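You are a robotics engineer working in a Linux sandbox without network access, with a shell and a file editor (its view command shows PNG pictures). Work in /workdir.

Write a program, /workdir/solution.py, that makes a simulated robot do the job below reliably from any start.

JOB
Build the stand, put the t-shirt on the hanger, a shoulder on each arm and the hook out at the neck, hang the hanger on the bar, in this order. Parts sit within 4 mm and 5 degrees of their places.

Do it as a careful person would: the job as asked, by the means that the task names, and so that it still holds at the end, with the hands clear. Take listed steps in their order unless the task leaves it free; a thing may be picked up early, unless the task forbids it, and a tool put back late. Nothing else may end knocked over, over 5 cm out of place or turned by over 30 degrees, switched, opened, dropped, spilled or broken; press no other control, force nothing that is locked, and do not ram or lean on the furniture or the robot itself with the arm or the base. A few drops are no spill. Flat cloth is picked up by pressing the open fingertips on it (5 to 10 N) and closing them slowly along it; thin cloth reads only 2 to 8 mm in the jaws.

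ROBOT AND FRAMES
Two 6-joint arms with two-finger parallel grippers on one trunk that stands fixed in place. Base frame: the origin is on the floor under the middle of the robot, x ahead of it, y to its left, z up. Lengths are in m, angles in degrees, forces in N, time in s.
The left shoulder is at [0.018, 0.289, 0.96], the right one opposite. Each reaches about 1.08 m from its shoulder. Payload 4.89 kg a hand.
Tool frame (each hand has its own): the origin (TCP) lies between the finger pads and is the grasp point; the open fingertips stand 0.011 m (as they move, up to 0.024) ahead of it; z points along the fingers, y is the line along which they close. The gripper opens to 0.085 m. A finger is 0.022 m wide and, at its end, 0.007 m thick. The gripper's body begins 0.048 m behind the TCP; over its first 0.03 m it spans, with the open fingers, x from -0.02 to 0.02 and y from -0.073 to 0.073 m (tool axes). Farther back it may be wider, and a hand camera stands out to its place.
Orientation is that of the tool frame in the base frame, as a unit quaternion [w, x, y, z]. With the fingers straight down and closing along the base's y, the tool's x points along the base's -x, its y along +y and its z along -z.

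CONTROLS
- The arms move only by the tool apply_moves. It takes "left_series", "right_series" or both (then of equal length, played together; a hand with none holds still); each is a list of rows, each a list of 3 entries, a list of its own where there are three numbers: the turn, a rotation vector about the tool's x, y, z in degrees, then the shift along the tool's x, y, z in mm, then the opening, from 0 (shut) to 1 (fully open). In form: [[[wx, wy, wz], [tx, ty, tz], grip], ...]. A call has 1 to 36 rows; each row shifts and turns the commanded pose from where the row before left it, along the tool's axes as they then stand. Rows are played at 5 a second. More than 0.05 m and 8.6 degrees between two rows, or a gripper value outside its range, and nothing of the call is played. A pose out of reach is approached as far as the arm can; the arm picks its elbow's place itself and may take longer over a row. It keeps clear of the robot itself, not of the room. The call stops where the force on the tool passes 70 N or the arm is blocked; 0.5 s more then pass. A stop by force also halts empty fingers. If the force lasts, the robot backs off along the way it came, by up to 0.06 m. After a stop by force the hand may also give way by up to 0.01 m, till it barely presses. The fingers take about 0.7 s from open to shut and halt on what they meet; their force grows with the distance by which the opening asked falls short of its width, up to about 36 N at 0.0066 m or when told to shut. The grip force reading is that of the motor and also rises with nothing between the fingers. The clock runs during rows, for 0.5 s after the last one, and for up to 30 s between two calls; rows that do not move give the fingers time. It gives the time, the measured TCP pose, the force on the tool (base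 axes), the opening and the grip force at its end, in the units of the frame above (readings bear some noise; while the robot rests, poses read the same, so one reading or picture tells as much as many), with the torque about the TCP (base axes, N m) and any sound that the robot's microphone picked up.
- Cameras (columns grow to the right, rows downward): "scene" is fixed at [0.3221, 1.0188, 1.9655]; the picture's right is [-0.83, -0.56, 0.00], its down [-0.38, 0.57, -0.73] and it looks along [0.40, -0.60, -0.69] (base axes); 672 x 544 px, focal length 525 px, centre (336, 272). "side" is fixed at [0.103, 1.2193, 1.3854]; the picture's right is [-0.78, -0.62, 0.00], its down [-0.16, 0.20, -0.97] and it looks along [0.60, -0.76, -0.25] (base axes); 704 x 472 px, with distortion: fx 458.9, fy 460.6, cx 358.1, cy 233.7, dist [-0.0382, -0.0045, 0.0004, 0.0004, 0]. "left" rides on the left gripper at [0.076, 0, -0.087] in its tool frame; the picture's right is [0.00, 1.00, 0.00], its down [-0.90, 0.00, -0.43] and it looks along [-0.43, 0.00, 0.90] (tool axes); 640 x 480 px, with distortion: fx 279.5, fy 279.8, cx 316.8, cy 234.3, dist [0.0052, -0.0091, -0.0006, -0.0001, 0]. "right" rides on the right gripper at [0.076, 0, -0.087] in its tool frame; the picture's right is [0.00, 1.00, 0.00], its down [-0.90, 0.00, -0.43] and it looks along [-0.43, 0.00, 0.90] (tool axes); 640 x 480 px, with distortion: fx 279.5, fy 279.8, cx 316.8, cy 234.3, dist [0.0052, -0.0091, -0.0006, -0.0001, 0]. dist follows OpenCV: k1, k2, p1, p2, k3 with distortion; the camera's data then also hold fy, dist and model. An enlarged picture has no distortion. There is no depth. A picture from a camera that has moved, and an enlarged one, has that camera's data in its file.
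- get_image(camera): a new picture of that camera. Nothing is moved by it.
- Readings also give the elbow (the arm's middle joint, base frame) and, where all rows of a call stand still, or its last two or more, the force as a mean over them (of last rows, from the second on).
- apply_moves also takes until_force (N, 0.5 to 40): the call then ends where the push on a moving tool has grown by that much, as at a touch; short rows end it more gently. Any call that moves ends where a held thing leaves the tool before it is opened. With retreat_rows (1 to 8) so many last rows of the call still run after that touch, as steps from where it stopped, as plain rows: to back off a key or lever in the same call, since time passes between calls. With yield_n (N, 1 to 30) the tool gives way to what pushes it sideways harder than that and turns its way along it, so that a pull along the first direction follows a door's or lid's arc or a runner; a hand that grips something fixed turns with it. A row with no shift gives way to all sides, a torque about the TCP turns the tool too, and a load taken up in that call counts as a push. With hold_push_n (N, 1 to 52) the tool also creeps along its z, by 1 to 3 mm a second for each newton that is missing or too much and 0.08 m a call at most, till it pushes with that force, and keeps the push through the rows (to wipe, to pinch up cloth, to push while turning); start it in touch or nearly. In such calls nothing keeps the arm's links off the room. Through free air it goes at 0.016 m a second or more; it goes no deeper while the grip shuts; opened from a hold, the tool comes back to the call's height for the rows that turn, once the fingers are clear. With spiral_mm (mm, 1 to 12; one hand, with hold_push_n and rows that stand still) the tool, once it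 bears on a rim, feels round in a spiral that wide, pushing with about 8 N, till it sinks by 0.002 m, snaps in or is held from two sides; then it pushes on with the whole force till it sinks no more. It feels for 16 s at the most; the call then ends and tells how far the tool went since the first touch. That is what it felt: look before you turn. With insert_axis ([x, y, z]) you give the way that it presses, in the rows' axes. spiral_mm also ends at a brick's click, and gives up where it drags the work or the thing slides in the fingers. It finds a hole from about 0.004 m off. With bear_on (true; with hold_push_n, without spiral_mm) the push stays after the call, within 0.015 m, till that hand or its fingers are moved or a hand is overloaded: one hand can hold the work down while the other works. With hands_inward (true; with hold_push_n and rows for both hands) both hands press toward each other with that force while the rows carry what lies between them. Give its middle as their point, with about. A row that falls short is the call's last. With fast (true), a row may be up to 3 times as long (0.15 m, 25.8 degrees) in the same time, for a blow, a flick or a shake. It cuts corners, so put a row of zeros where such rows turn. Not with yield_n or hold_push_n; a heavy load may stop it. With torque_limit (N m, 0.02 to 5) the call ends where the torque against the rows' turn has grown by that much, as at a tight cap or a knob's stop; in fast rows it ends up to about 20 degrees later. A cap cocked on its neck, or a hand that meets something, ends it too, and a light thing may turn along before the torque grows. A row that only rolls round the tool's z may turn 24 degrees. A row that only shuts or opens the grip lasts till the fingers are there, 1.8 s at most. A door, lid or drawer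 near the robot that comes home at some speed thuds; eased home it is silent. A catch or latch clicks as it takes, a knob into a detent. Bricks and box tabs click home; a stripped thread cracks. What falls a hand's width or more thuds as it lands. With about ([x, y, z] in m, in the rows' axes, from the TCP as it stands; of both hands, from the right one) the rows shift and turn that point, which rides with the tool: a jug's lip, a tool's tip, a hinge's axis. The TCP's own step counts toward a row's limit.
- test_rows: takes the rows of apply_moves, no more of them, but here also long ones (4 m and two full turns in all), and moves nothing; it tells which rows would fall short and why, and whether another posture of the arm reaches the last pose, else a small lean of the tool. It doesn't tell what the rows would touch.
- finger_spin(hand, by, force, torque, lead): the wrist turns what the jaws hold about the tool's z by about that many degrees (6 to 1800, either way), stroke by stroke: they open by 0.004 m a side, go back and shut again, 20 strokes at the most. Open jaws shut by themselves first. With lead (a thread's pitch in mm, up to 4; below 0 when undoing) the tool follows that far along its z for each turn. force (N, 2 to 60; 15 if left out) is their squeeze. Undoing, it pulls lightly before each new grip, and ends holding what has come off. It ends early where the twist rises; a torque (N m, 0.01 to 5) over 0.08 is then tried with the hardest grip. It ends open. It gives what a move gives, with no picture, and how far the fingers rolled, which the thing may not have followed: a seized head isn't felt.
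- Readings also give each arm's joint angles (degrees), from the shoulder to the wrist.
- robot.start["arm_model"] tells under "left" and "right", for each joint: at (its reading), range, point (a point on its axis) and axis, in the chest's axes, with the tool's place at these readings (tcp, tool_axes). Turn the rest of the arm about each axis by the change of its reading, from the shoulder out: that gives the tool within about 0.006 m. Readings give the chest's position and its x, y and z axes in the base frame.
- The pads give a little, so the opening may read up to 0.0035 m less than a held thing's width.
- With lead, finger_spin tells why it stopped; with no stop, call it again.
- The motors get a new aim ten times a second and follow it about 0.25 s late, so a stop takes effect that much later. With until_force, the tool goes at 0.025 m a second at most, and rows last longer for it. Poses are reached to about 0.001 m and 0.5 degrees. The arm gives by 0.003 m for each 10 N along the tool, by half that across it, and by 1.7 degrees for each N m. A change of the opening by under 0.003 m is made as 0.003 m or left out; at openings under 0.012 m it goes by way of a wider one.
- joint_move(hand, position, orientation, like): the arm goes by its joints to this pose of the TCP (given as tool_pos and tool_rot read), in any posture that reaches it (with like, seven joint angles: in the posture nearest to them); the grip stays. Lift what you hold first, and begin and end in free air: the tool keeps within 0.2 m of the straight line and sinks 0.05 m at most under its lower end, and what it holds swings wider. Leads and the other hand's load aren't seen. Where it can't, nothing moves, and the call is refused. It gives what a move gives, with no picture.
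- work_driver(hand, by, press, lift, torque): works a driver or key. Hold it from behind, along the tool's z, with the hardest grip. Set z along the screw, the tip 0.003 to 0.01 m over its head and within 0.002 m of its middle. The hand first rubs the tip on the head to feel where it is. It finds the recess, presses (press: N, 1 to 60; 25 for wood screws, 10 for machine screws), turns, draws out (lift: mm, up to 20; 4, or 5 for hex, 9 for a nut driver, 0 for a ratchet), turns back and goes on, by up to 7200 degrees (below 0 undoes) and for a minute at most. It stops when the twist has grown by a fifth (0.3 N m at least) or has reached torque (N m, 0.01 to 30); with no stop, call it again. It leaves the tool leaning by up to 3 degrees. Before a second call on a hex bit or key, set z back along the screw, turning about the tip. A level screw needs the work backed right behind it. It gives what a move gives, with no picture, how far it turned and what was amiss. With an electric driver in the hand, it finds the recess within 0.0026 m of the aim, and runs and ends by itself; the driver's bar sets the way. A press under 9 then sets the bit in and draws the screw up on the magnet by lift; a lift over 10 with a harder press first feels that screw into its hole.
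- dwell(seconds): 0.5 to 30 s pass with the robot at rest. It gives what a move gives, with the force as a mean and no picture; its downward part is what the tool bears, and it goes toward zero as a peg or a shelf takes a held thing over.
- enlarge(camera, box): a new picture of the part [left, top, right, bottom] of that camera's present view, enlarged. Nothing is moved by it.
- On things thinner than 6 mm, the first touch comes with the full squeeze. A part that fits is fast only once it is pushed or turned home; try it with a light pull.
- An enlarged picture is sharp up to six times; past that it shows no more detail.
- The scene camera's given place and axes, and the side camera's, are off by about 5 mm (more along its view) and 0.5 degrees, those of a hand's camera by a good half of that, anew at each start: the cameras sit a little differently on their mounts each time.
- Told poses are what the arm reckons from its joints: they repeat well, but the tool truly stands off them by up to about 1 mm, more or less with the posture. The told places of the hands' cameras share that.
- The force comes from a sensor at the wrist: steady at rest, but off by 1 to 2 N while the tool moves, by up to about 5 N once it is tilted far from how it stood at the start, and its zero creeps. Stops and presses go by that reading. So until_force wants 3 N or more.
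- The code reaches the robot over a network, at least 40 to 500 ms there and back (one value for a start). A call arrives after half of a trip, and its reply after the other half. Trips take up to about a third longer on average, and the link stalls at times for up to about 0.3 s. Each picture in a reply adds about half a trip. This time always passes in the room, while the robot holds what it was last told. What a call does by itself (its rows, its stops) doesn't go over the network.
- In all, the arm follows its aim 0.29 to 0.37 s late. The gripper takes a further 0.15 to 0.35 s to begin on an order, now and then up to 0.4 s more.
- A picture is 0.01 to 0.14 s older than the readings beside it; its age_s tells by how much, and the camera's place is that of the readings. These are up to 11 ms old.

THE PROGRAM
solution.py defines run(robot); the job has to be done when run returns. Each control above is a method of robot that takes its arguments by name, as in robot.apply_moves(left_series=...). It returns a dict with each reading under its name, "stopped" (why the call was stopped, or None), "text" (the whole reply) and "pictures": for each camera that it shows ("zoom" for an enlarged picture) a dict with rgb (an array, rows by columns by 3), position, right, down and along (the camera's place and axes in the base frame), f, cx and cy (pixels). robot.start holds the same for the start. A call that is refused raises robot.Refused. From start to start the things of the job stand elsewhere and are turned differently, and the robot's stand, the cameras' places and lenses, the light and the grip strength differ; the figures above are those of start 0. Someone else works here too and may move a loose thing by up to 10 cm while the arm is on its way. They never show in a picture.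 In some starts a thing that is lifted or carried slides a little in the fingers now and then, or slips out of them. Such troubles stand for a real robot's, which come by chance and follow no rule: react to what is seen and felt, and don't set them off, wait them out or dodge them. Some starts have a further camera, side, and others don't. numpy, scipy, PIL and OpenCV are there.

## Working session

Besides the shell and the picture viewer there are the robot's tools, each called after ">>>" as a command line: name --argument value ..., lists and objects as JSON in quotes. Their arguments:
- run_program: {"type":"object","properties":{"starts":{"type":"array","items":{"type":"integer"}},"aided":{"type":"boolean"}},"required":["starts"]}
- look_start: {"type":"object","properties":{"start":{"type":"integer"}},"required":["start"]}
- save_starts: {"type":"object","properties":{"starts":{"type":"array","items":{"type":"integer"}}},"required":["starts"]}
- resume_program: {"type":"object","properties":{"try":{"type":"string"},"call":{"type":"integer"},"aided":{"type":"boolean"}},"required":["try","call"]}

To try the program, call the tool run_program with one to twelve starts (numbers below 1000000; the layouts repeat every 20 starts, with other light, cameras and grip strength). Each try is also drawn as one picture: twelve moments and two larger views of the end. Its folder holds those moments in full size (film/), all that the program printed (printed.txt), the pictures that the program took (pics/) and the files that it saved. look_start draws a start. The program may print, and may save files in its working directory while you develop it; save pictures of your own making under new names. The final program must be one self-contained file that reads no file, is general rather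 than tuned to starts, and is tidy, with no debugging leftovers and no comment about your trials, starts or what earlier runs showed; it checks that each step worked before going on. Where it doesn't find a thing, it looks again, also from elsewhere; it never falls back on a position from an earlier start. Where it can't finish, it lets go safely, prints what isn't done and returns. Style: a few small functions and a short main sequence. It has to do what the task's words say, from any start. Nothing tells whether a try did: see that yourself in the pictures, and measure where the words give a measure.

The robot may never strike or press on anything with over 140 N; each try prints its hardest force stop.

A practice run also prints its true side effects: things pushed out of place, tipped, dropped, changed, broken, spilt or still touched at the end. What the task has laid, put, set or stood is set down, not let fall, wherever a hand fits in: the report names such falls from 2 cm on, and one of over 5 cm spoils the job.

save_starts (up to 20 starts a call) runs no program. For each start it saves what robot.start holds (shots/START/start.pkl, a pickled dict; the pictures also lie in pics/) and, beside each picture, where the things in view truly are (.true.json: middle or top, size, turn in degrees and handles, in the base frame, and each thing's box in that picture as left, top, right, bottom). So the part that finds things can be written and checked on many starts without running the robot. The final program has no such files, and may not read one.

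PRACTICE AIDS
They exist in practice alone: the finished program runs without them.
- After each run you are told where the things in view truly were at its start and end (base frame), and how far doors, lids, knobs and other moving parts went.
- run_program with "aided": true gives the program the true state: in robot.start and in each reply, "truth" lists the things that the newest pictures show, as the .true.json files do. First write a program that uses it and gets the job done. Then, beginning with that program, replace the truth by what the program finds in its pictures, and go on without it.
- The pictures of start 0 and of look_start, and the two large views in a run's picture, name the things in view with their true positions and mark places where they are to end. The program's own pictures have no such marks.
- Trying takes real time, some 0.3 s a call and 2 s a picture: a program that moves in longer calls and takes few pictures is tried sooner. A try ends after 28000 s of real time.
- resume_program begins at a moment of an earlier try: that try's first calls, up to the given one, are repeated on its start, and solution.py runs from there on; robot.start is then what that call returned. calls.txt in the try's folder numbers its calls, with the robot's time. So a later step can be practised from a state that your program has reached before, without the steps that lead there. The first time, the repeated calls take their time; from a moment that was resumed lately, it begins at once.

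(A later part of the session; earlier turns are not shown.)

>>> run_program --starts '[300,301,302,303,304,305,306,307,308,309,310,311]' --aided true

```text
start 300: the program ran to its end; ended at 1183 s after 490 calls; force stops 0; side effects: none; picture: runs/030_start300/film.png
truly, at the start (base frame, m): rail base middle [0.857, 0.092, 0.751], turned -95.0 degrees; steel tube middle [0.738, -0.258, 0.746], turned -75.0 degrees; steel tube middle [0.761, -0.339, 0.746], turned -75.0 degrees; tube joiner middle [0.641, -0.144, 0.758], turned 121.0 degrees; side hook middle [0.751, 0.409, 0.731], turned 107.0 degrees; post head middle [0.58, 0.334, 0.756], turned -23.0 degrees; steel tube middle [0.75, -0.299, 0.746], turned -75.0 degrees; steel tube middle [0.772, -0.38, 0.746], turned -75.0 degrees; tube joiner middle [0.595, -0.09, 0.758], turned 6.0 degrees; side hook middle [0.598, 0.137, 0.731], turned -121.0 degrees; post head middle [0.575, 0.261, 0.756], turned 61.0 degrees; top bar middle [0.783, -0.42, 0.746], turned 15.0 degrees; end knob middle [0.626, 0.056, 0.732], turned 62.0 degrees; end knob middle [0.639, 0.269, 0.732], turned 76.0 degrees; t-shirt middle [0.629, 0.54, 0.755], its own corners (two of the hem, then the upper outer ends) [[0.596, 0.523, 0.734], [0.562, 0.552, 0.721], [0.607, 0.495, 0.721], [0.542, 0.607, 0.721]], the middle of its top edge [0.671, 0.555, 0.722], 15% lying open; hanger middle [0.955, 0.56, 0.742], turned -83.0 degrees
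truly, at the end (base frame, m): rail base middle [0.857, 0.092, 0.751], turned -96.0 degrees; steel tube middle [0.876, 0.291, 0.899], turned 90.0 degrees; steel tube middle [0.876, 0.291, 1.24], turned -13.0 degrees; tube joiner middle [0.837, -0.107, 1.07], turned 115.0 degrees; side hook middle [0.836, -0.133, 1.117], turned -95.0 degrees; post head middle [0.839, -0.108, 1.409], turned -64.0 degrees; steel tube middle [0.838, -0.107, 0.899], turned -78.0 degrees; steel tube middle [0.838, -0.108, 1.24], turned -80.0 degrees; tube joiner middle [0.876, 0.291, 1.07], turned 39.0 degrees; side hook middle [0.878, 0.316, 1.117], turned 87.0 degrees; post head middle [0.877, 0.29, 1.409], turned 65.0 degrees; top bar middle [0.857, 0.091, 1.424], turned 85.0 degrees; end knob middle [0.839, -0.108, 1.448], turned -160.0 degrees; end knob middle [0.877, 0.29, 1.448], turned 176.0 degrees; t-shirt middle [0.858, 0.092, 1.067], its own corners (two of the hem, then the upper outer ends) [[0.708, 0.035, 0.78], [1.011, 0.132, 0.781], [1.025, 0.213, 1.155], [0.64, 0.04, 1.15]], the middle of its top edge [0.857, 0.098, 1.315], 10% lying open; hanger middle [0.858, 0.093, 1.339], turned -160.0 degrees

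start 301: the program ran to its end; ended at 1209 s after 522 calls; force stops 0; side effects: none; picture: runs/030_start301/film.png
truly, at the start (base frame, m): rail base middle [0.846, -0.191, 0.751], turned -90.0 degrees; steel tube middle [0.82, -0.505, 0.746], turned -100.0 degrees; steel tube middle [0.805, -0.588, 0.746], turned -100.0 degrees; tube joiner middle [0.551, -0.188, 0.758], turned -159.0 degrees; side hook middle [0.736, 0.078, 0.731], turned 166.0 degrees; post head middle [0.603, -0.012, 0.756], turned -25.0 degrees; steel tube middle [0.812, -0.547, 0.746], turned -100.0 degrees; steel tube middle [0.797, -0.629, 0.746], turned -100.0 degrees; tube joiner middle [0.631, -0.283, 0.758], turned 46.0 degrees; side hook middle [0.606, -0.069, 0.731], turned -164.0 degrees; post head middle [0.571, -0.258, 0.756], turned 177.0 degrees; top bar middle [0.79, -0.671, 0.746], turned -10.0 degrees; end knob middle [0.754, 0.193, 0.732], turned -142.0 degrees; end knob middle [0.625, -0.143, 0.732], turned 176.0 degrees; t-shirt middle [0.629, 0.29, 0.755], its own corners (two of the hem, then the upper outer ends) [[0.596, 0.273, 0.734], [0.562, 0.302, 0.721], [0.607, 0.245, 0.721], [0.542, 0.357, 0.721]], the middle of its top edge [0.671, 0.305, 0.722], 15% lying open; hanger middle [0.984, 0.307, 0.742], turned -97.0 degrees
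truly, at the end (base frame, m): rail base middle [0.846, -0.191, 0.751], turned -90.0 degrees; steel tube middle [0.847, 0.009, 0.899], turned -43.0 degrees; steel tube middle [0.847, 0.009, 1.24], turned -31.0 degrees; tube joiner middle [0.847, 0.009, 1.07], turned -140.0 degrees; side hook middle [0.844, -0.416, 1.117], turned -87.0 degrees; post head middle [0.839, -0.391, 1.409], turned -57.0 degrees; steel tube middle [0.844, -0.391, 0.899], turned -100.0 degrees; steel tube middle [0.841, -0.391, 1.24], turned -99.0 degrees; tube joiner middle [0.844, -0.391, 1.07], turned 33.0 degrees; side hook middle [0.847, 0.034, 1.117], turned 90.0 degrees; post head middle [0.847, 0.009, 1.409], turned -159.0 degrees; top bar middle [0.843, -0.191, 1.424], turned 89.0 degrees; end knob middle [0.847, 0.009, 1.448], turned 145.0 degrees; end knob middle [0.839, -0.391, 1.448], turned -180.0 degrees; t-shirt middle [0.843, -0.191, 1.067], its own corners (two of the hem, then the upper outer ends) [[0.682, -0.211, 0.781], [0.995, -0.175, 0.783], [1.064, -0.12, 1.152], [0.607, -0.209, 1.153]], the middle of its top edge [0.845, -0.184, 1.315], 10% lying open; hanger middle [0.842, -0.19, 1.339], turned -173.0 degrees

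start 302: the program ran to its end; ended at 1291 s after 546 calls; force stops 0; side effects: none; picture: runs/030_start302/film.png
truly, at the start (base frame, m): rail base middle [0.882, -0.073, 0.751], turned -90.0 degrees; steel tube middle [0.805, -0.381, 0.746], turned -87.0 degrees; steel tube middle [0.809, -0.465, 0.746], turned -87.0 degrees; tube joiner middle [0.645, 0.21, 0.758], turned -97.0 degrees; side hook middle [0.748, 0.222, 0.731], turned 15.0 degrees; post head middle [0.697, -0.27, 0.756], turned 82.0 degrees; steel tube middle [0.807, -0.423, 0.746], turned -87.0 degrees; steel tube middle [0.811, -0.507, 0.746], turned -87.0 degrees; tube joiner middle [0.678, -0.11, 0.758], turned -131.0 degrees; side hook middle [0.686, -0.001, 0.731], turned -130.0 degrees; post head middle [0.703, -0.16, 0.756], turned 147.0 degrees; top bar middle [0.814, -0.548, 0.746], turned 3.0 degrees; end knob middle [0.597, 0.116, 0.732], turned -60.0 degrees; end knob middle [0.824, 0.264, 0.732], turned 96.0 degrees; t-shirt middle [0.729, 0.39, 0.755], its own corners (two of the hem, then the upper outer ends) [[0.696, 0.373, 0.734], [0.662, 0.402, 0.721], [0.707, 0.345, 0.721], [0.642, 0.457, 0.721]], the middle of its top edge [0.771, 0.405, 0.722], 15% lying open; hanger middle [1.046, 0.401, 0.742], turned -88.0 degrees
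truly, at the end (base frame, m): rail base middle [0.882, -0.073, 0.751], turned -90.0 degrees; steel tube middle [0.88, 0.127, 0.899], turned -33.0 degrees; steel tube middle [0.88, 0.127, 1.24], turned -20.0 degrees; tube joiner middle [0.88, 0.127, 1.07], turned -95.0 degrees; side hook middle [0.886, -0.299, 1.117], turned -84.0 degrees; post head middle [0.88, 0.127, 1.409], turned 125.0 degrees; steel tube middle [0.883, -0.273, 0.899], turned -92.0 degrees; steel tube middle [0.884, -0.274, 1.24], turned -93.0 degrees; tube joiner middle [0.884, -0.274, 1.07], turned -149.0 degrees; side hook middle [0.878, 0.152, 1.117], turned 93.0 degrees; post head middle [0.884, -0.274, 1.409], turned 122.0 degrees; top bar middle [0.882, -0.074, 1.424], turned 91.0 degrees; end knob middle [0.884, -0.274, 1.448], turned -174.0 degrees; end knob middle [0.88, 0.127, 1.448], turned 157.0 degrees; t-shirt middle [0.934, -0.066, 0.745], its own corners (two of the hem, then the upper outer ends) [[0.827, -0.096, 0.721], [1.084, -0.061, 0.721], [1.15, -0.059, 0.725], [0.673, -0.088, 0.734]], the middle of its top edge [0.913, -0.065, 0.772], 27% lying open; hanger middle [0.927, -0.088, 0.779], turned -179.0 degrees

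start 303: the program ran to its end; ended at 1232 s after 543 calls; force stops 0; side effects: none; picture: runs/030_start303/film.png
truly, at the start (base frame, m): rail base middle [0.856, 0.036, 0.751], turned -79.0 degrees; steel tube middle [0.825, -0.268, 0.746], turned -99.0 degrees; steel tube middle [0.812, -0.351, 0.746], turned -99.0 degrees; tube joiner middle [0.606, -0.311, 0.758], turned 42.0 degrees; side hook middle [0.599, 0.352, 0.731], turned 38.0 degrees; post head middle [0.652, -0.025, 0.756], turned 159.0 degrees; steel tube middle [0.819, -0.31, 0.746], turned -99.0 degrees; steel tube middle [0.806, -0.393, 0.746], turned -99.0 degrees; tube joiner middle [0.615, -0.198, 0.758], turned 77.0 degrees; side hook middle [0.618, 0.165, 0.731], turned -11.0 degrees; post head middle [0.595, 0.042, 0.756], turned -31.0 degrees; top bar middle [0.8, -0.434, 0.746], turned -9.0 degrees; end knob middle [0.589, -0.108, 0.732], turned -118.0 degrees; end knob middle [0.762, 0.325, 0.732], turned -164.0 degrees; t-shirt middle [0.679, 0.49, 0.755], its own corners (two of the hem, then the upper outer ends) [[0.646, 0.473, 0.734], [0.612, 0.502, 0.721], [0.657, 0.445, 0.721], [0.592, 0.557, 0.721]], the middle of its top edge [0.721, 0.505, 0.722], 15% lying open; hanger middle [0.987, 0.521, 0.742], turned -107.0 degrees
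truly, at the end (base frame, m): rail base middle [0.856, 0.036, 0.751], turned -79.0 degrees; steel tube middle [0.816, 0.232, 0.9], turned 89.0 degrees; steel tube middle [0.801, 0.229, 1.24], turned -12.0 degrees; tube joiner middle [0.887, -0.162, 1.07], turned 42.0 degrees; side hook middle [0.889, -0.187, 1.118], turned -80.0 degrees; post head middle [0.789, 0.227, 1.408], turned 179.0 degrees; steel tube middle [0.89, -0.161, 0.9], turned -85.0 degrees; steel tube middle [0.876, -0.164, 1.24], turned -87.0 degrees; tube joiner middle [0.813, 0.231, 1.07], turned 112.0 degrees; side hook middle [0.806, 0.256, 1.118], turned 100.0 degrees; post head middle [0.865, -0.166, 1.408], turned -52.0 degrees; top bar middle [0.825, 0.03, 1.423], turned 101.0 degrees; end knob middle [0.862, -0.166, 1.448], turned -166.0 degrees; end knob middle [0.786, 0.227, 1.448], turned 168.0 degrees; t-shirt middle [0.824, 0.03, 1.066], its own corners (two of the hem, then the upper outer ends) [[0.67, -0.017, 0.778], [0.97, 0.066, 0.78], [1.009, 0.136, 1.152], [0.603, -0.022, 1.147]], the middle of its top edge [0.824, 0.036, 1.313], 11% lying open; hanger middle [0.825, 0.031, 1.338], turned -163.0 degrees

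start 304: the program ran to its end; ended at 1175 s after 533 calls; force stops 0; side effects: none; picture: runs/030_start304/film.png
truly, at the start (base frame, m): rail base middle [0.903, 0.053, 0.751], turned -89.0 degrees; steel tube middle [0.798, -0.306, 0.746], turned -73.0 degrees; steel tube middle [0.823, -0.387, 0.746], turned -73.0 degrees; tube joiner middle [0.692, 0.142, 0.758], turned -144.0 degrees; side hook middle [0.766, 0.363, 0.731], turned -19.0 degrees; post head middle [0.738, 0.077, 0.756], turned 136.0 degrees; steel tube middle [0.811, -0.346, 0.746], turned -73.0 degrees; steel tube middle [0.835, -0.427, 0.746], turned -73.0 degrees; tube joiner middle [0.628, -0.214, 0.758], turned 175.0 degrees; side hook middle [0.702, 0.224, 0.731], turned -145.0 degrees; post head middle [0.597, 0.065, 0.756], turned -86.0 degrees; top bar middle [0.847, -0.467, 0.746], turned 17.0 degrees; end knob middle [0.613, 0.303, 0.732], turned -159.0 degrees; end knob middle [0.607, 0.23, 0.732], turned 34.0 degrees; t-shirt middle [0.679, 0.49, 0.755], its own corners (two of the hem, then the upper outer ends) [[0.646, 0.473, 0.734], [0.612, 0.502, 0.721], [0.657, 0.445, 0.721], [0.592, 0.557, 0.721]], the middle of its top edge [0.721, 0.505, 0.722], 15% lying open; hanger middle [1.018, 0.514, 0.742], turned -68.0 degrees
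truly, at the end (base frame, m): rail base middle [0.903, 0.053, 0.751], turned -89.0 degrees; steel tube middle [0.899, 0.253, 0.9], turned -27.0 degrees; steel tube middle [0.885, 0.253, 1.24], turned -12.0 degrees; tube joiner middle [0.896, 0.253, 1.07], turned -128.0 degrees; side hook middle [0.894, 0.278, 1.117], turned 89.0 degrees; post head middle [0.873, -0.147, 1.408], turned 111.0 degrees; steel tube middle [0.903, -0.147, 0.9], turned -82.0 degrees; steel tube middle [0.887, -0.147, 1.24], turned -83.0 degrees; tube joiner middle [0.899, -0.147, 1.07], turned 176.0 degrees; side hook middle [0.894, -0.172, 1.117], turned -93.0 degrees; post head middle [0.873, 0.252, 1.408], turned -68.0 degrees; top bar middle [0.872, 0.052, 1.423], turned 90.0 degrees; end knob middle [0.87, 0.252, 1.448], turned 170.0 degrees; end knob middle [0.87, -0.147, 1.448], turned -162.0 degrees; t-shirt middle [0.87, 0.049, 1.066], its own corners (two of the hem, then the upper outer ends) [[0.716, 0.002, 0.782], [1.022, 0.085, 0.78], [1.098, 0.078, 1.147], [0.649, 0.007, 1.151]], the middle of its top edge [0.873, 0.056, 1.314], 11% lying open; hanger middle [0.873, 0.051, 1.338], turned -164.0 degrees

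start 305: the program crashed; ended at 1074 s after 480 calls; force stops 0; side effects: none; picture: runs/030_start305/film.png
truly, at the start (base frame, m): rail base middle [0.908, -0.017, 0.751], turned -83.0 degrees; steel tube middle [0.872, -0.32, 0.746], turned -98.0 degrees; steel tube middle [0.861, -0.403, 0.746], turned -98.0 degrees; tube joiner middle [0.694, 0.034, 0.758], turned 9.0 degrees; side hook middle [0.615, 0.236, 0.731], turned -180.0 degrees; post head middle [0.614, -0.2, 0.756], turned 49.0 degrees; steel tube middle [0.867, -0.361, 0.746], turned -98.0 degrees; steel tube middle [0.856, -0.444, 0.746], turned -98.0 degrees; tube joiner middle [0.613, -0.261, 0.758], turned -115.0 degrees; side hook middle [0.623, 0.055, 0.731], turned -76.0 degrees; post head middle [0.714, -0.09, 0.756], turned 58.0 degrees; top bar middle [0.85, -0.486, 0.746], turned -8.0 degrees; end knob middle [0.699, -0.149, 0.732], turned -68.0 degrees; end knob middle [0.773, 0.318, 0.732], turned 126.0 degrees; t-shirt middle [0.679, 0.44, 0.755], its own corners (two of the hem, then the upper outer ends) [[0.646, 0.423, 0.734], [0.612, 0.452, 0.721], [0.657, 0.395, 0.721], [0.592, 0.507, 0.721]], the middle of its top edge [0.721, 0.455, 0.722], 15% lying open; hanger middle [0.959, 0.437, 0.742], turned -82.0 degrees
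truly, at the end (base frame, m): rail base middle [0.908, -0.017, 0.751], turned -83.0 degrees; steel tube middle [0.885, 0.182, 0.899], turned -28.0 degrees; steel tube middle [0.885, 0.183, 1.24], turned -14.0 degrees; tube joiner middle [0.885, 0.182, 1.07], turned 27.0 degrees; side hook middle [0.934, -0.24, 1.117], turned -83.0 degrees; post head middle [0.885, 0.183, 1.409], turned 85.0 degrees; steel tube middle [0.931, -0.215, 0.899], turned -89.0 degrees; steel tube middle [0.93, -0.215, 1.24], turned -88.0 degrees; tube joiner middle [0.931, -0.215, 1.07], turned -118.0 degrees; side hook middle [0.883, 0.208, 1.117], turned 96.0 degrees; post head middle [0.929, -0.215, 1.409], turned 38.0 degrees; top bar middle [0.907, -0.017, 1.424], turned 96.0 degrees; end knob middle [0.929, -0.215, 1.448], turned -167.0 degrees; end knob middle [0.885, 0.183, 1.448], turned 165.0 degrees; t-shirt middle [0.679, 0.44, 0.755], its own corners (two of the hem, then the upper outer ends) [[0.646, 0.423, 0.734], [0.612, 0.452, 0.721], [0.657, 0.395, 0.721], [0.592, 0.507, 0.721]], the middle of its top edge [0.721, 0.455, 0.722], 15% lying open; hanger middle [0.959, 0.437, 0.742], turned -82.0 degrees
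Traceback (most recent call last):
  File "solution.py", line 2056, in run
    try: _run(robot)
         ~~~~^^^^^^^
  File "solution.py", line 1891, in run
    step(rig)
    ~~~~^^^^^
  File "solution.py", line 1831, in dress_hanger
    retry(rig, open_neck, 3)
    ~~~~~^^^^^^^^^^^^^^^^^^^
  File "solution.py", line 93, in retry
    return step(rig, attempt)
  File "solution.py", line 1599, in open_neck
    retry(rig, hoist_sleeve, 3)
    ~~~~~^^^^^^^^^^^^^^^^^^^^^^
  File "solution.py", line 93, in retry
    return step(rig, attempt)
  File "solution.py", line 2009, in g
    r=f(rig,*a,**k)
  File "solution.py", line 1492, in hoist_sleeve
    spots = near - 0.07 * Y, near + 0.07 * Y
            ~~~~~^~~~~~~~~~
TypeError: unsupported operand type(s) for -: 'NoneType' and 'float'

start 306: the program ran to its end; ended at 1262 s after 467 calls; force stops 0; side effects: none; picture: runs/030_start306/film.png
truly, at the start (base frame, m): rail base middle [0.947, -0.068, 0.751], turned -85.0 degrees; steel tube middle [0.824, -0.35, 0.746], turned -92.0 degrees; steel tube middle [0.82, -0.433, 0.746], turned -92.0 degrees; tube joiner middle [0.763, -0.196, 0.758], turned 134.0 degrees; side hook middle [0.676, 0.257, 0.731], turned -161.0 degrees; post head middle [0.666, -0.204, 0.756], turned 33.0 degrees; steel tube middle [0.822, -0.391, 0.746], turned -92.0 degrees; steel tube middle [0.819, -0.475, 0.746], turned -92.0 degrees; tube joiner middle [0.695, -0.109, 0.758], turned 95.0 degrees; side hook middle [0.73, 0.014, 0.731], turned -164.0 degrees; post head middle [0.61, 0.024, 0.756], turned 55.0 degrees; top bar middle [0.817, -0.517, 0.746], turned -2.0 degrees; end knob middle [0.83, 0.294, 0.732], turned 112.0 degrees; end knob middle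 [0.679, 0.164, 0.732], turned -95.0 degrees; t-shirt middle [0.729, 0.39, 0.755], its own corners (two of the hem, then the upper outer ends) [[0.696, 0.373, 0.734], [0.662, 0.402, 0.721], [0.707, 0.345, 0.721], [0.642, 0.457, 0.721]], the middle of its top edge [0.771, 0.405, 0.722], 15% lying open; hanger middle [1.007, 0.406, 0.742], turned -90.0 degrees
truly, at the end (base frame, m): rail base middle [0.947, -0.068, 0.751], turned -85.0 degrees; steel tube middle [0.93, 0.131, 0.899], turned -30.0 degrees; steel tube middle [0.932, 0.132, 1.24], turned -16.0 degrees; tube joiner middle [0.966, -0.268, 1.07], turned 122.0 degrees; side hook middle [0.968, -0.293, 1.117], turned -85.0 degrees; post head middle [0.933, 0.132, 1.409], turned 60.0 degrees; steel tube middle [0.966, -0.268, 0.899], turned -92.0 degrees; steel tube middle [0.966, -0.268, 1.24], turned -90.0 degrees; tube joiner middle [0.93, 0.131, 1.07], turned 111.0 degrees; side hook middle [0.929, 0.157, 1.117], turned 95.0 degrees; post head middle [0.967, -0.268, 1.409], turned 29.0 degrees; top bar middle [0.95, -0.068, 1.424], turned 95.0 degrees; end knob middle [0.934, 0.132, 1.448], turned 162.0 degrees; end knob middle [0.967, -0.268, 1.448], turned -170.0 degrees; t-shirt middle [0.948, -0.063, 1.068], its own corners (two of the hem, then the upper outer ends) [[0.807, -0.113, 0.771], [1.094, -0.018, 0.792], [1.175, 0.02, 1.173], [0.757, -0.146, 1.128]], the middle of its top edge [0.937, -0.061, 1.315], 11% lying open; hanger middle [0.949, -0.063, 1.339], turned -163.0 degrees

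start 307: the program ran to its end; ended at 1147 s after 484 calls; force stops 0; side effects: none; picture: runs/030_start307/film.png
truly, at the start (base frame, m): rail base middle [0.906, -0.087, 0.751], turned -91.0 degrees; steel tube middle [0.848, -0.406, 0.746], turned -72.0 degrees; steel tube middle [0.875, -0.486, 0.746], turned -72.0 degrees; tube joiner middle [0.691, -0.111, 0.758], turned 82.0 degrees; side hook middle [0.691, 0.234, 0.731], turned 100.0 degrees; post head middle [0.629, 0.164, 0.756], turned 148.0 degrees; steel tube middle [0.861, -0.446, 0.746], turned -72.0 degrees; steel tube middle [0.888, -0.525, 0.746], turned -72.0 degrees; tube joiner middle [0.634, -0.219, 0.758], turned 113.0 degrees; side hook middle [0.686, 0.077, 0.731], turned -143.0 degrees; post head middle [0.677, 0.006, 0.756], turned 97.0 degrees; top bar middle [0.901, -0.565, 0.746], turned 18.0 degrees; end knob middle [0.826, 0.212, 0.732], turned 62.0 degrees; end knob middle [0.635, -0.288, 0.732], turned -77.0 degrees; t-shirt middle [0.729, 0.39, 0.755], its own corners (two of the hem, then the upper outer ends) [[0.696, 0.373, 0.734], [0.662, 0.402, 0.721], [0.707, 0.345, 0.721], [0.642, 0.457, 0.721]], the middle of its top edge [0.771, 0.405, 0.722], 15% lying open; hanger middle [0.991, 0.378, 0.742], turned -88.0 degrees
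truly, at the end (base frame, m): rail base middle [0.906, -0.087, 0.751], turned -91.0 degrees; steel tube middle [0.911, 0.113, 0.899], turned -32.0 degrees; steel tube middle [0.91, 0.113, 1.24], turned -176.0 degrees; tube joiner middle [0.91, 0.113, 1.07], turned 104.0 degrees; side hook middle [0.9, -0.313, 1.117], turned -93.0 degrees; post head middle [0.9, -0.287, 1.409], turned 109.0 degrees; steel tube middle [0.901, -0.287, 0.899], turned -92.0 degrees; steel tube middle [0.901, -0.287, 1.24], turned 111.0 degrees; tube joiner middle [0.901, -0.287, 1.07], turned 102.0 degrees; side hook middle [0.911, 0.138, 1.117], turned 89.0 degrees; post head middle [0.909, 0.113, 1.409], turned 109.0 degrees; top bar middle [0.905, -0.087, 1.424], turned 89.0 degrees; end knob middle [0.909, 0.113, 1.448], turned 161.0 degrees; end knob middle [0.9, -0.287, 1.448], turned -171.0 degrees; t-shirt middle [0.905, -0.089, 1.067], its own corners (two of the hem, then the upper outer ends) [[0.745, -0.105, 0.78], [1.061, -0.068, 0.783], [1.138, -0.05, 1.149], [0.674, -0.087, 1.153]], the middle of its top edge [0.907, -0.082, 1.314], 10% lying open; hanger middle [0.904, -0.088, 1.339], turned -174.0 degrees

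start 308: the program ran to its end; ended at 944 s after 350 calls; force stops 0; side effects: cr bar is still touched; picture: runs/030_start308/film.png
truly, at the start (base frame, m): rail base middle [0.899, -0.039, 0.751], turned -92.0 degrees; steel tube middle [0.849, -0.319, 0.746], turned -97.0 degrees; steel tube middle [0.839, -0.402, 0.746], turned -97.0 degrees; tube joiner middle [0.58, -0.116, 0.758], turned -146.0 degrees; side hook middle [0.777, 0.262, 0.731], turned 169.0 degrees; post head middle [0.672, -0.109, 0.756], turned -125.0 degrees; steel tube middle [0.844, -0.361, 0.746], turned -97.0 degrees; steel tube middle [0.834, -0.444, 0.746], turned -97.0 degrees; tube joiner middle [0.592, -0.259, 0.758], turned 116.0 degrees; side hook middle [0.665, 0.106, 0.731], turned -63.0 degrees; post head middle [0.643, -0.234, 0.756], turned -7.0 degrees; top bar middle [0.829, -0.486, 0.746], turned -7.0 degrees; end knob middle [0.785, 0.353, 0.732], turned 167.0 degrees; end knob middle [0.674, 0.238, 0.732], turned -50.0 degrees; t-shirt middle [0.679, 0.44, 0.755], its own corners (two of the hem, then the upper outer ends) [[0.646, 0.423, 0.734], [0.612, 0.452, 0.721], [0.657, 0.395, 0.721], [0.592, 0.507, 0.721]], the middle of its top edge [0.721, 0.455, 0.722], 15% lying open; hanger middle [0.974, 0.439, 0.742], turned -93.0 degrees
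truly, at the end (base frame, m): rail base middle [0.899, -0.039, 0.751], turned -92.0 degrees; steel tube middle [0.905, 0.161, 0.899], turned -31.0 degrees; steel tube middle [0.905, 0.162, 1.24], turned -18.0 degrees; tube joiner middle [0.905, 0.161, 1.07], turned -117.0 degrees; side hook middle [0.892, -0.265, 1.117], turned -93.0 degrees; post head middle [0.894, -0.24, 1.409], turned -144.0 degrees; steel tube middle [0.894, -0.239, 0.899], turned -89.0 degrees; steel tube middle [0.894, -0.24, 1.24], turned -89.0 degrees; tube joiner middle [0.894, -0.24, 1.07], turned 112.0 degrees; side hook middle [0.907, 0.187, 1.117], turned 86.0 degrees; post head middle [0.905, 0.163, 1.409], turned 36.0 degrees; top bar middle [0.806, 0.01, 1.488], turned 79.0 degrees; end knob middle [0.785, 0.353, 0.732], turned 167.0 degrees; end knob middle [0.674, 0.238, 0.732], turned -50.0 degrees; t-shirt middle [0.679, 0.44, 0.755], its own corners (two of the hem, then the upper outer ends) [[0.646, 0.423, 0.734], [0.612, 0.452, 0.721], [0.657, 0.395, 0.721], [0.592, 0.507, 0.721]], the middle of its top edge [0.721, 0.455, 0.722], 15% lying open; hanger middle [0.974, 0.439, 0.742], turned -93.0 degrees

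start 309: the program ran to its end; ended at 1217 s after 556 calls; force stops 0; side effects: none; picture: runs/030_start309/film.png
truly, at the start (base frame, m): rail base middle [0.915, -0.058, 0.751], turned -87.0 degrees; steel tube middle [0.836, -0.399, 0.746], turned -99.0 degrees; steel tube middle [0.822, -0.482, 0.746], turned -99.0 degrees; tube joiner middle [0.628, -0.267, 0.758], turned -98.0 degrees; side hook middle [0.639, 0.267, 0.731], turned -156.0 degrees; post head middle [0.633, 0.117, 0.756], turned -66.0 degrees; steel tube middle [0.829, -0.441, 0.746], turned -99.0 degrees; steel tube middle [0.816, -0.524, 0.746], turned -99.0 degrees; tube joiner middle [0.624, -0.132, 0.758], turned -156.0 degrees; side hook middle [0.717, 0.074, 0.731], turned 11.0 degrees; post head middle [0.615, -0.041, 0.756], turned -31.0 degrees; top bar middle [0.809, -0.565, 0.746], turned -9.0 degrees; end knob middle [0.694, -0.057, 0.732], turned -77.0 degrees; end knob middle [0.699, -0.193, 0.732], turned 98.0 degrees; t-shirt middle [0.729, 0.39, 0.755], its own corners (two of the hem, then the upper outer ends) [[0.696, 0.373, 0.734], [0.662, 0.402, 0.721], [0.707, 0.345, 0.721], [0.642, 0.457, 0.721]], the middle of its top edge [0.771, 0.405, 0.722], 15% lying open; hanger middle [0.994, 0.387, 0.742], turned -105.0 degrees
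truly, at the end (base frame, m): rail base middle [0.915, -0.058, 0.751], turned -87.0 degrees; steel tube middle [0.905, 0.142, 0.899], turned -31.0 degrees; steel tube middle [0.903, 0.142, 1.24], turned -22.0 degrees; tube joiner middle [0.925, -0.258, 1.07], turned -105.0 degrees; side hook middle [0.927, -0.283, 1.117], turned -85.0 degrees; post head middle [0.923, -0.258, 1.409], turned -104.0 degrees; steel tube middle [0.925, -0.258, 0.899], turned -94.0 degrees; steel tube middle [0.924, -0.258, 1.24], turned -93.0 degrees; tube joiner middle [0.904, 0.142, 1.07], turned -131.0 degrees; side hook middle [0.903, 0.167, 1.118], turned 92.0 degrees; post head middle [0.902, 0.142, 1.409], turned -14.0 degrees; top bar middle [0.912, -0.058, 1.424], turned 93.0 degrees; end knob middle [0.902, 0.142, 1.448], turned 158.0 degrees; end knob middle [0.923, -0.258, 1.448], turned -175.0 degrees; t-shirt middle [0.915, -0.058, 1.067], its own corners (two of the hem, then the upper outer ends) [[0.761, -0.093, 0.779], [1.074, -0.039, 0.783], [1.147, -0.03, 1.152], [0.7, -0.075, 1.144]], the middle of its top edge [0.914, -0.052, 1.314], 10% lying open; hanger middle [0.913, -0.058, 1.339], turned -170.0 degrees

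start 310: the program ran to its end; ended at 1088 s after 479 calls; force stops 0; side effects: none; picture: runs/030_start310/film.png
truly, at the start (base frame, m): rail base middle [0.913, -0.038, 0.751], turned -94.0 degrees; steel tube middle [0.789, -0.389, 0.746], turned -86.0 degrees; steel tube middle [0.796, -0.473, 0.746], turned -86.0 degrees; tube joiner middle [0.566, -0.222, 0.758], turned -100.0 degrees; side hook middle [0.654, 0.189, 0.731], turned 110.0 degrees; post head middle [0.604, -0.005, 0.756], turned -42.0 degrees; steel tube middle [0.792, -0.431, 0.746], turned -86.0 degrees; steel tube middle [0.799, -0.515, 0.746], turned -86.0 degrees; tube joiner middle [0.672, -0.149, 0.758], turned 15.0 degrees; side hook middle [0.722, 0.036, 0.731], turned -66.0 degrees; post head middle [0.649, -0.308, 0.756], turned 75.0 degrees; top bar middle [0.802, -0.556, 0.746], turned 4.0 degrees; end knob middle [0.735, 0.206, 0.732], turned 78.0 degrees; end knob middle [0.621, 0.059, 0.732], turned -176.0 degrees; t-shirt middle [0.679, 0.39, 0.755], its own corners (two of the hem, then the upper outer ends) [[0.646, 0.373, 0.734], [0.612, 0.402, 0.721], [0.657, 0.345, 0.721], [0.592, 0.457, 0.721]], the middle of its top edge [0.721, 0.405, 0.722], 15% lying open; hanger middle [0.997, 0.413, 0.742], turned -96.0 degrees
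truly, at the end (base frame, m): rail base middle [0.913, -0.038, 0.751], turned -94.0 degrees; steel tube middle [0.93, 0.161, 0.9], turned -31.0 degrees; steel tube middle [0.943, 0.161, 1.24], turned -17.0 degrees; tube joiner middle [0.903, -0.238, 1.07], turned -123.0 degrees; side hook middle [0.902, -0.263, 1.118], turned -99.0 degrees; post head middle [0.928, -0.239, 1.408], turned -58.0 degrees; steel tube middle [0.9, -0.238, 0.9], turned -89.0 degrees; steel tube middle [0.915, -0.239, 1.24], turned -89.0 degrees; tube joiner middle [0.933, 0.161, 1.07], turned 41.0 degrees; side hook middle [0.938, 0.186, 1.117], turned 84.0 degrees; post head middle [0.954, 0.161, 1.408], turned 120.0 degrees; top bar middle [0.942, -0.039, 1.423], turned 86.0 degrees; end knob middle [0.957, 0.16, 1.448], turned 165.0 degrees; end knob middle [0.931, -0.239, 1.448], turned -168.0 degrees; t-shirt middle [0.944, -0.04, 1.066], its own corners (two of the hem, then the upper outer ends) [[0.788, -0.054, 0.779], [1.098, -0.044, 0.784], [1.177, -0.02, 1.15], [0.711, -0.024, 1.148]], the middle of its top edge [0.944, -0.033, 1.314], 11% lying open; hanger middle [0.943, -0.038, 1.338], turned -178.0 degrees

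start 311: the program ran to its end; ended at 1300 s after 637 calls; force stops 0; side effects: none; picture: runs/030_start311/film.png
truly, at the start (base frame, m): rail base middle [0.901, -0.022, 0.751], turned -84.0 degrees; steel tube middle [0.722, -0.319, 0.746], turned -95.0 degrees; steel tube middle [0.714, -0.403, 0.746], turned -95.0 degrees; tube joiner middle [0.579, -0.046, 0.758], turned 108.0 degrees; side hook middle [0.661, 0.289, 0.731], turned -171.0 degrees; post head middle [0.693, 0.211, 0.756], turned 38.0 degrees; steel tube middle [0.718, -0.361, 0.746], turned -95.0 degrees; steel tube middle [0.71, -0.445, 0.746], turned -95.0 degrees; tube joiner middle [0.602, -0.229, 0.758], turned 92.0 degrees; side hook middle [0.688, 0.061, 0.731], turned 152.0 degrees; post head middle [0.602, 0.065, 0.756], turned 39.0 degrees; top bar middle [0.706, -0.486, 0.746], turned -5.0 degrees; end knob middle [0.708, -0.043, 0.732], turned -41.0 degrees; end knob middle [0.599, -0.147, 0.732], turned -152.0 degrees; t-shirt middle [0.679, 0.44, 0.755], its own corners (two of the hem, then the upper outer ends) [[0.646, 0.423, 0.734], [0.612, 0.452, 0.721], [0.657, 0.395, 0.721], [0.592, 0.507, 0.721]], the middle of its top edge [0.721, 0.455, 0.722], 15% lying open; hanger middle [0.92, 0.479, 0.742], turned -98.0 degrees
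truly, at the end (base frame, m): rail base middle [0.901, -0.022, 0.751], turned -84.0 degrees; steel tube middle [0.879, 0.177, 0.899], turned 83.0 degrees; steel tube middle [0.878, 0.177, 1.24], turned -19.0 degrees; tube joiner middle [0.878, 0.177, 1.07], turned 141.0 degrees; side hook middle [0.924, -0.247, 1.117], turned -88.0 degrees; post head middle [0.924, -0.224, 1.409], turned -2.0 degrees; steel tube middle [0.923, -0.221, 0.899], turned -87.0 degrees; steel tube middle [0.924, -0.222, 1.24], turned -88.0 degrees; tube joiner middle [0.923, -0.222, 1.07], turned 72.0 degrees; side hook middle [0.875, 0.202, 1.117], turned 97.0 degrees; post head middle [0.878, 0.177, 1.409], turned 52.0 degrees; top bar middle [0.706, -0.486, 0.746], turned -6.0 degrees; end knob middle [0.708, -0.043, 0.732], turned -41.0 degrees; end knob middle [0.599, -0.147, 0.732], turned -152.0 degrees; t-shirt middle [0.679, 0.44, 0.755], its own corners (two of the hem, then the upper outer ends) [[0.646, 0.423, 0.734], [0.612, 0.452, 0.721], [0.657, 0.395, 0.721], [0.592, 0.507, 0.721]], the middle of its top edge [0.721, 0.455, 0.722], 15% lying open; hanger middle [0.92, 0.479, 0.742], turned -98.0 degrees
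```

```bash
cd /workdir; for n in 300 301 302 303 304 305 306 307 308 309 310 311; do echo "== $n: $(head -1 runs/030_start$n/log.txt | cut -c1-22) $(grep build_stand runs/030_start$n/log.txt | cut -c1-22) $(tail -1 runs/030_start$n/log.txt | cut -c1-22)"; grep '!!' runs/030_start$n/log.txt | cut -c11-170; done
```

```text
== 300: [20:08:50 t=1.6] cal 0 [20:28:00 t=990.3] bui [21:15:49 t=1182.2] st
t=458.4] !! the part does not go in; trying again 
t=1182.2] !! the job is done 
== 301: [20:08:50 t=1.7] cal 0 [20:29:08 t=989.2] bui [21:18:19 t=1208.4] st
t=403.0] !! the right hand did not get there: stopped in row 17 (right hand): the held thing left the tool; the commanded pose is now the measured one; trying a
t=1208.4] !! the job is done 
== 302: [20:08:16 t=1.1] cal 1 [20:29:08 t=1020.6] bu [21:25:28 t=1290.4] st
t=1290.4] !! the job is done 
== 303: [20:08:33 t=1.7] cal - [20:28:12 t=953.8] bui [21:28:22 t=1232.3] st
t=779.1] !! the part does not go in; trying again 
t=1232.3] !! the job is done 
== 304: [20:08:33 t=1.5] cal - [20:28:12 t=927.0] bui [21:22:08 t=1174.9] st
t=1174.9] !! the job is done 
== 305: [20:08:16 t=1.5] cal - [20:29:17 t=1057.0] bu [20:29:17 t=1057.0] st
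t=562.0] !! no hook is to be had; trying again 
== 306: [20:08:32 t=1.1] cal - [20:30:28 t=1056.4] bu [21:21:51 t=1261.0] st
t=1261.0] !! the job is done 
== 307: [20:08:49 t=1.0] cal 1 [20:27:14 t=947.0] bui [21:18:42 t=1147.2] st
t=1147.2] !! the job is done 
== 308: [20:08:16 t=1.1] cal 0  [20:26:17 t=943.9] sta
t=819.7] !! the bar is not seen where it should be; trying again #91:81 41 81 47 43 12 45 16
t=846.1] !! the bar is not seen where it should be; trying again #105:81 43 81 51 47 12 52 15
t=887.5] !! the bar is not seen where it should be; trying again #119:79 47 79 50 48 10 45 17
t=912.2] !! the bar is not seen where it should be; trying again #133:75 42 75 47 48 12 48 16
t=937.5] !! the bar is not seen where it should be; not done: build the stand, put the shirt on the hanger, hang the hanger on the bar #147:77 39 77 47 10 8 12 
== 309: [20:08:16 t=1.7] cal - [20:28:57 t=986.7] bui [21:21:38 t=1216.5] st
t=434.4] !! the part does not go in; trying again 
t=822.3] !! the part does not go in; trying again 
t=1216.5] !! the job is done 
== 310: [20:08:30 t=1.6] cal 0 [20:25:23 t=850.7] bui [21:19:54 t=1088.4] st
t=1088.4] !! the job is done 
== 311: [20:08:47 t=1.5] cal -  [20:34:46 t=1300.4] st
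t=776.5] !! no bar is to be had; trying again 
t=935.1] !! no bar is to be had; trying again 
t=1059.4] !! no bar is to be had; trying again 
t=1132.3] !! the right camera has no view of [0.51 0.41 0.73]; trying again 
t=1289.6] !! no bar is to be had; not done: build the stand, put the shirt on the hanger, hang the hanger on the bar 
```

```bash
cd /workdir && for n in 302 303; do echo "== $n"; awk '/rail off/{f=1} f' runs/030_start$n/log.txt | cut -c13-215 | grep -v 'lead\|state' | sed 's/ sl \[.*//'; done
```

```text
== 302
956.5] rail off -32.3 yaw -0.0 true [-28.6,0.9,1.0] 0.6 #137:43
969.9] adjust gaps 0.0425 0.0853 neckR [-116,905,466] 
973.4] rail off -6.4 yaw -0.1 true [-2.6,0.8,1.0] 0.6 #138:44
985.1] adjust gaps 0.0425 0.0853 neckR [-116,904,466] 
988.6] rail off -6.7 yaw -0.4 true [-2.6,0.8,1.0] 0.6 #139:44
1000.5] adjust gaps 0.0425 0.0853 neckR [-116,905,466] 
1004.0] rail off -6.1 yaw -0.1 true [-2.6,0.8,1.0] 0.6 #140:44
1015.9] adjust gaps 0.0425 0.0853 neckR [-116,904,466] 
1020.6] build_stand gaps 0.0425 0.0853 neckR [-118,904,466] 
1025.6] sleeve [0.63 0.48 0.73] err [2,-2,-1] 
1046.0] hoist_sleeve gaps 0.002 0.0853 neckR [-24,17,125] 
1050.7] neck none [0.37 0.54 0.83] (-113,59,2) (-113,56,2) (-113,56,1)
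1061.3] neck az -60 err [3,-3,-2] [1.02 1.07 0.  ] (-63,62,3) (-64,61,2) (-64,61,2)
1069.2] pinch_collar gaps 0.002 0.0015 neckR [-33,-2,7] -> True
1082.1] lay_down gaps 0.0508 0.0015 neckR [-19,1,35] 
1100.0] pick left hanger 1.00 err [2,-0,1] y-88 t90 gap 0.0075 #141:86 86
1100.0] fetch_hanger gaps 0.0075 0.0015 neckR [-19,1,35] tcp [-373,-39,-496] FL [ 1.07 -1.1   1.13] hanger [0,-1,-3] tilt 89 dyaw 3 neckH [-335,-50,-492]
1113.6] square_grip gaps 0.0067 0.0015 neckR [-19,1,35] tcp [-409,7,-413] FL [-0.83 -0.44 -1.16] hanger [-0,-1,-3] tilt 110 dyaw 5 neckH [-388,-1,-381]
1118.7] measure_hanger [-0.0,0.1,-0.0] [ 5.   0.  -4.9] gaps 0.0067 0.0015 neckR [-19,1,35] tcp [-105,0,-208] FL [-0.59 -0.51 -0.62] hanger [-1,-2,-1] tilt 93 dyaw 3 neckH [-136,-12,-188]
1130.5] stretch gaps 0.0075 0.0015 neckR [-8,35,17] tcp [174,24,-39] FL [ 3.23  0.43 -1.06] hanger [2,-4,-1] tilt 85 dyaw -3 neckH [136,19,-48]
1130.5] thread gaps 0.0075 0.0015 neckR [-9,35,17] tcp [174,24,-39] FL [ 3.23  0.43 -1.06] hanger [2,-4,-1] tilt 84 dyaw -2 neckH [136,20,-48]
1143.5] lift_shirt gaps 0.0073 0.0168 neckR [59,-48,132] tcp [130,64,-12] FL [-0.09 -0.79  0.8 ] hanger [3,-9,0] tilt 78 dyaw -3 neckH [48,-48,-76]
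1160.0] pass_hanger gaps 0.0267 0.0047 neckR [77,-13,119] tcp [-32,-1,46] FL [0.47 1.71 0.14] hanger [3,-2,-2] tilt 49 dyaw -2 neckH [54,-14,-66]
1165.4] measure_hook [0.6,0.0,-3.8] [ 0.  -3.4 -0. ] gaps 0.0848 0.0047 neckR [69,11,103] tcp [-29,-1,52] FL [0.13 1.11 2.19] hanger [2,-1,1] tilt 4 dyaw 1 neckH [38,10,-52]
1165.4] off 0.032 true 0.038 edge -0.236 
1180.6] measure_hook [-0.7,0.0,-0.3] [-0.  1.  0.] gaps 0.0853 0.0047 neckR [69,6,85] tcp [-30,-1,52] FL [-0.47  1.66  1.82] hanger [2,-1,2] tilt 4 dyaw 1 neckH [24,5,-44]
1180.6] off 0.024 true 0.024 edge -0.218 
1196.4] measure_hook [0.9,0.0,0.2] [-0.  -1.4 -0. ] gaps 0.0853 0.0047 neckR [78,5,68] tcp [-29,-1,52] FL [-0.87  1.12  1.96] hanger [1,-1,1] tilt 4 dyaw 1 neckH [3,4,-47]
1196.4] off 0.008 true 0.003 edge -0.222 
1196.4] centre_shirt gaps 0.0853 0.0047 neckR [78,5,68] tcp [-29,-1,52] FL [-0.87  1.12  1.96] hanger [1,-1,1] tilt 4 dyaw 1 neckH [3,4,-47]
1200.0] rail off -7.2 yaw -0.4 true [-2.6,0.8,1.0] 0.6 #147:44
1216.6]    stop None ['heard: thud'] 
1225.0] rail off 23.2 yaw -0.6 true [27.4,0.6,0.0] -0.4 #148:44
1238.5] adjust gaps 0.0425 0.0248 neckR [-268,435,471] 
1242.0] rail off -5.2 yaw -0.4 true [-0.6,0.8,1.0] 0.6 #149:44
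1254.0] adjust gaps 0.0425 0.0248 neckR [-268,435,471] 
1257.5] rail off -5.2 yaw -0.1 true [-1.6,0.8,1.0] 0.6 #150:44
1269.9] adjust gaps 0.0425 0.0248 neckR [-268,435,471] 
1273.4] rail off -5.6 yaw -0.4 true [-1.6,0.8,1.0] -0.4 #151:44
1285.9] adjust gaps 0.0425 0.0248 neckR [-268,435,471] 
1290.4] hang_up gaps 0.0425 0.0248 neckR [-268,435,470] 
1290.4] !! the job is done 
== 303
934.7] rail off -25.5 yaw 0.9 true [-24.1,-2.9,1.0] 1.8 #136:44
946.8] adjust gaps 0.0425 0.0853 neckR [-69,1006,447] 
950.4] rail off -1.9 yaw -0.1 true [-1.0,1.0,1.0] -0.2 #137:44
953.8] build_stand gaps 0.0853 0.0853 neckR [-69,1006,447] 
958.8] sleeve [0.58 0.58 0.73] err [2,-2,-1] 
982.6] hoist_sleeve gaps 0.0025 0.0853 neckR [-43,-40,176] 
986.6] neck none [1.21 0.   0.02] (-25,52,-2) (-24,52,-2) (-24,52,-2)
996.2] neck none [0.12 0.15 0.  ] (28,44,-1) (27,44,-1) (27,44,-1)
1007.3] neck az -73 err [-0,1,0] [1.15 0.96 1.17] (-73,58,0) (-71,58,0) (-72,58,0)
1013.5] pinch_collar gaps 0.0025 0.0019 neckR [-31,2,8] -> True
1025.9] lay_down gaps 0.0515 0.0015 neckR [-22,-6,25] 
1043.7] pick left hanger 1.00 err [0,-1,1] y-107 t90 gap 0.0068 #138:83 83
1043.7] fetch_hanger gaps 0.0068 0.0015 neckR [-22,-6,25] tcp [-541,-37,-395] FL [ 0.37 -1.5  -0.25] hanger [-0,1,-1] tilt 90 dyaw 1 neckH [-507,-40,-394]
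1057.7] square_grip gaps 0.0065 0.0015 neckR [-22,-5,26] tcp [-408,7,-410] FL [-0.22 -1.81  0.65] hanger [-0,-1,-0] tilt 109 dyaw 2 neckH [-387,6,-384]
1070.0] measure_hanger [0.0,0.0,-0.0] [ 0.7 -0.  -6.1] gaps 0.0065 0.0015 neckR [-21,-5,25] tcp [-107,12,-207] FL [-0.09 -1.21  0.24] hanger [0,-1,-1] tilt 91 dyaw 1 neckH [-138,7,-195]
1081.5] stretch gaps 0.0071 0.0015 neckR [-11,23,18] tcp [176,27,-39] FL [ 3.63 -1.14 -0.34] hanger [4,-2,-1] tilt 85 dyaw -4 neckH [149,24,-54]
1081.5] thread gaps 0.0071 0.0015 neckR [-11,23,18] tcp [176,27,-39] FL [ 3.63 -1.14 -0.34] hanger [4,-2,-1] tilt 85 dyaw -4 neckH [149,24,-54]
1093.1] lift_shirt gaps 0.0071 0.0167 neckR [59,-44,101] tcp [130,65,-13] FL [-0.18 -1.99  0.11] hanger [2,-3,-1] tilt 86 dyaw -3 neckH [75,-34,-67]
1108.6] pass_hanger gaps 0.0267 0.0047 neckR [58,8,118] tcp [-32,0,46] FL [-0.67 -0.71 -0.09] hanger [3,0,-1] tilt 49 dyaw -1 neckH [59,8,-48]
1113.9] measure_hook [0.3,0.0,-3.3] [-0.  -2.6 -0. ] gaps 0.0853 0.0047 neckR [59,10,110] tcp [-30,0,51] FL [-0.24 -1.13 -0.89] hanger [1,-0,2] tilt 4 dyaw 2 neckH [49,10,-46]
1113.9] off 0.040 true 0.049 edge -0.230 
1127.7] measure_hook [0.5,-0.0,-0.3] [-0.   0.2 -0. ] gaps 0.0853 0.0047 neckR [64,6,85] tcp [-30,0,51] FL [-0.58 -0.56 -0.77] hanger [2,-0,2] tilt 4 dyaw 1 neckH [24,6,-41]
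1127.7] off 0.022 true 0.024 edge -0.226 
1140.8] measure_hook [0.8,-0.0,-0.6] [-0.  -1.1 -0. ] gaps 0.0849 0.0047 neckR [74,5,73] tcp [-30,0,52] FL [-0.22 -0.72 -1.49] hanger [0,-0,3] tilt 4 dyaw 1 neckH [7,6,-45]
1140.8] off 0.010 true 0.007 edge -0.224 
1140.8] centre_shirt gaps 0.0849 0.0047 neckR [74,5,73] tcp [-30,0,52] FL [-0.22 -0.72 -1.49] hanger [0,-0,3] tilt 4 dyaw 1 neckH [7,6,-45]
1143.8] rail off -2.2 yaw 0.1 true [-1.0,1.0,1.0] -0.2 #144:45
1166.9] rail off -30.7 yaw 0.4 true [-29.7,0.1,0.0] 0.8 #145:44
1179.5] adjust gaps 0.0425 0.0248 neckR [-399,538,-62] 
1183.1] rail off -5.2 yaw 0.0 true [-4.2,0.6,1.0] -0.2 #146:43
1194.2] adjust gaps 0.0425 0.0248 neckR [-389,538,-66] 
1197.7] rail off -30.2 yaw 0.4 true [-29.5,1.1,0.0] 0.8 #147:43
1210.9] adjust gaps 0.0425 0.0248 neckR [-373,535,-71] 
1214.5] rail off -30.3 yaw 0.3 true [-29.7,0.1,0.0] 0.8 #148:44
1227.9] adjust gaps 0.0425 0.0248 neckR [-392,538,-65] 
1232.3] hang_up gaps 0.0425 0.0248 neckR [-372,534,-71] 
1232.3] !! the job is done 
```

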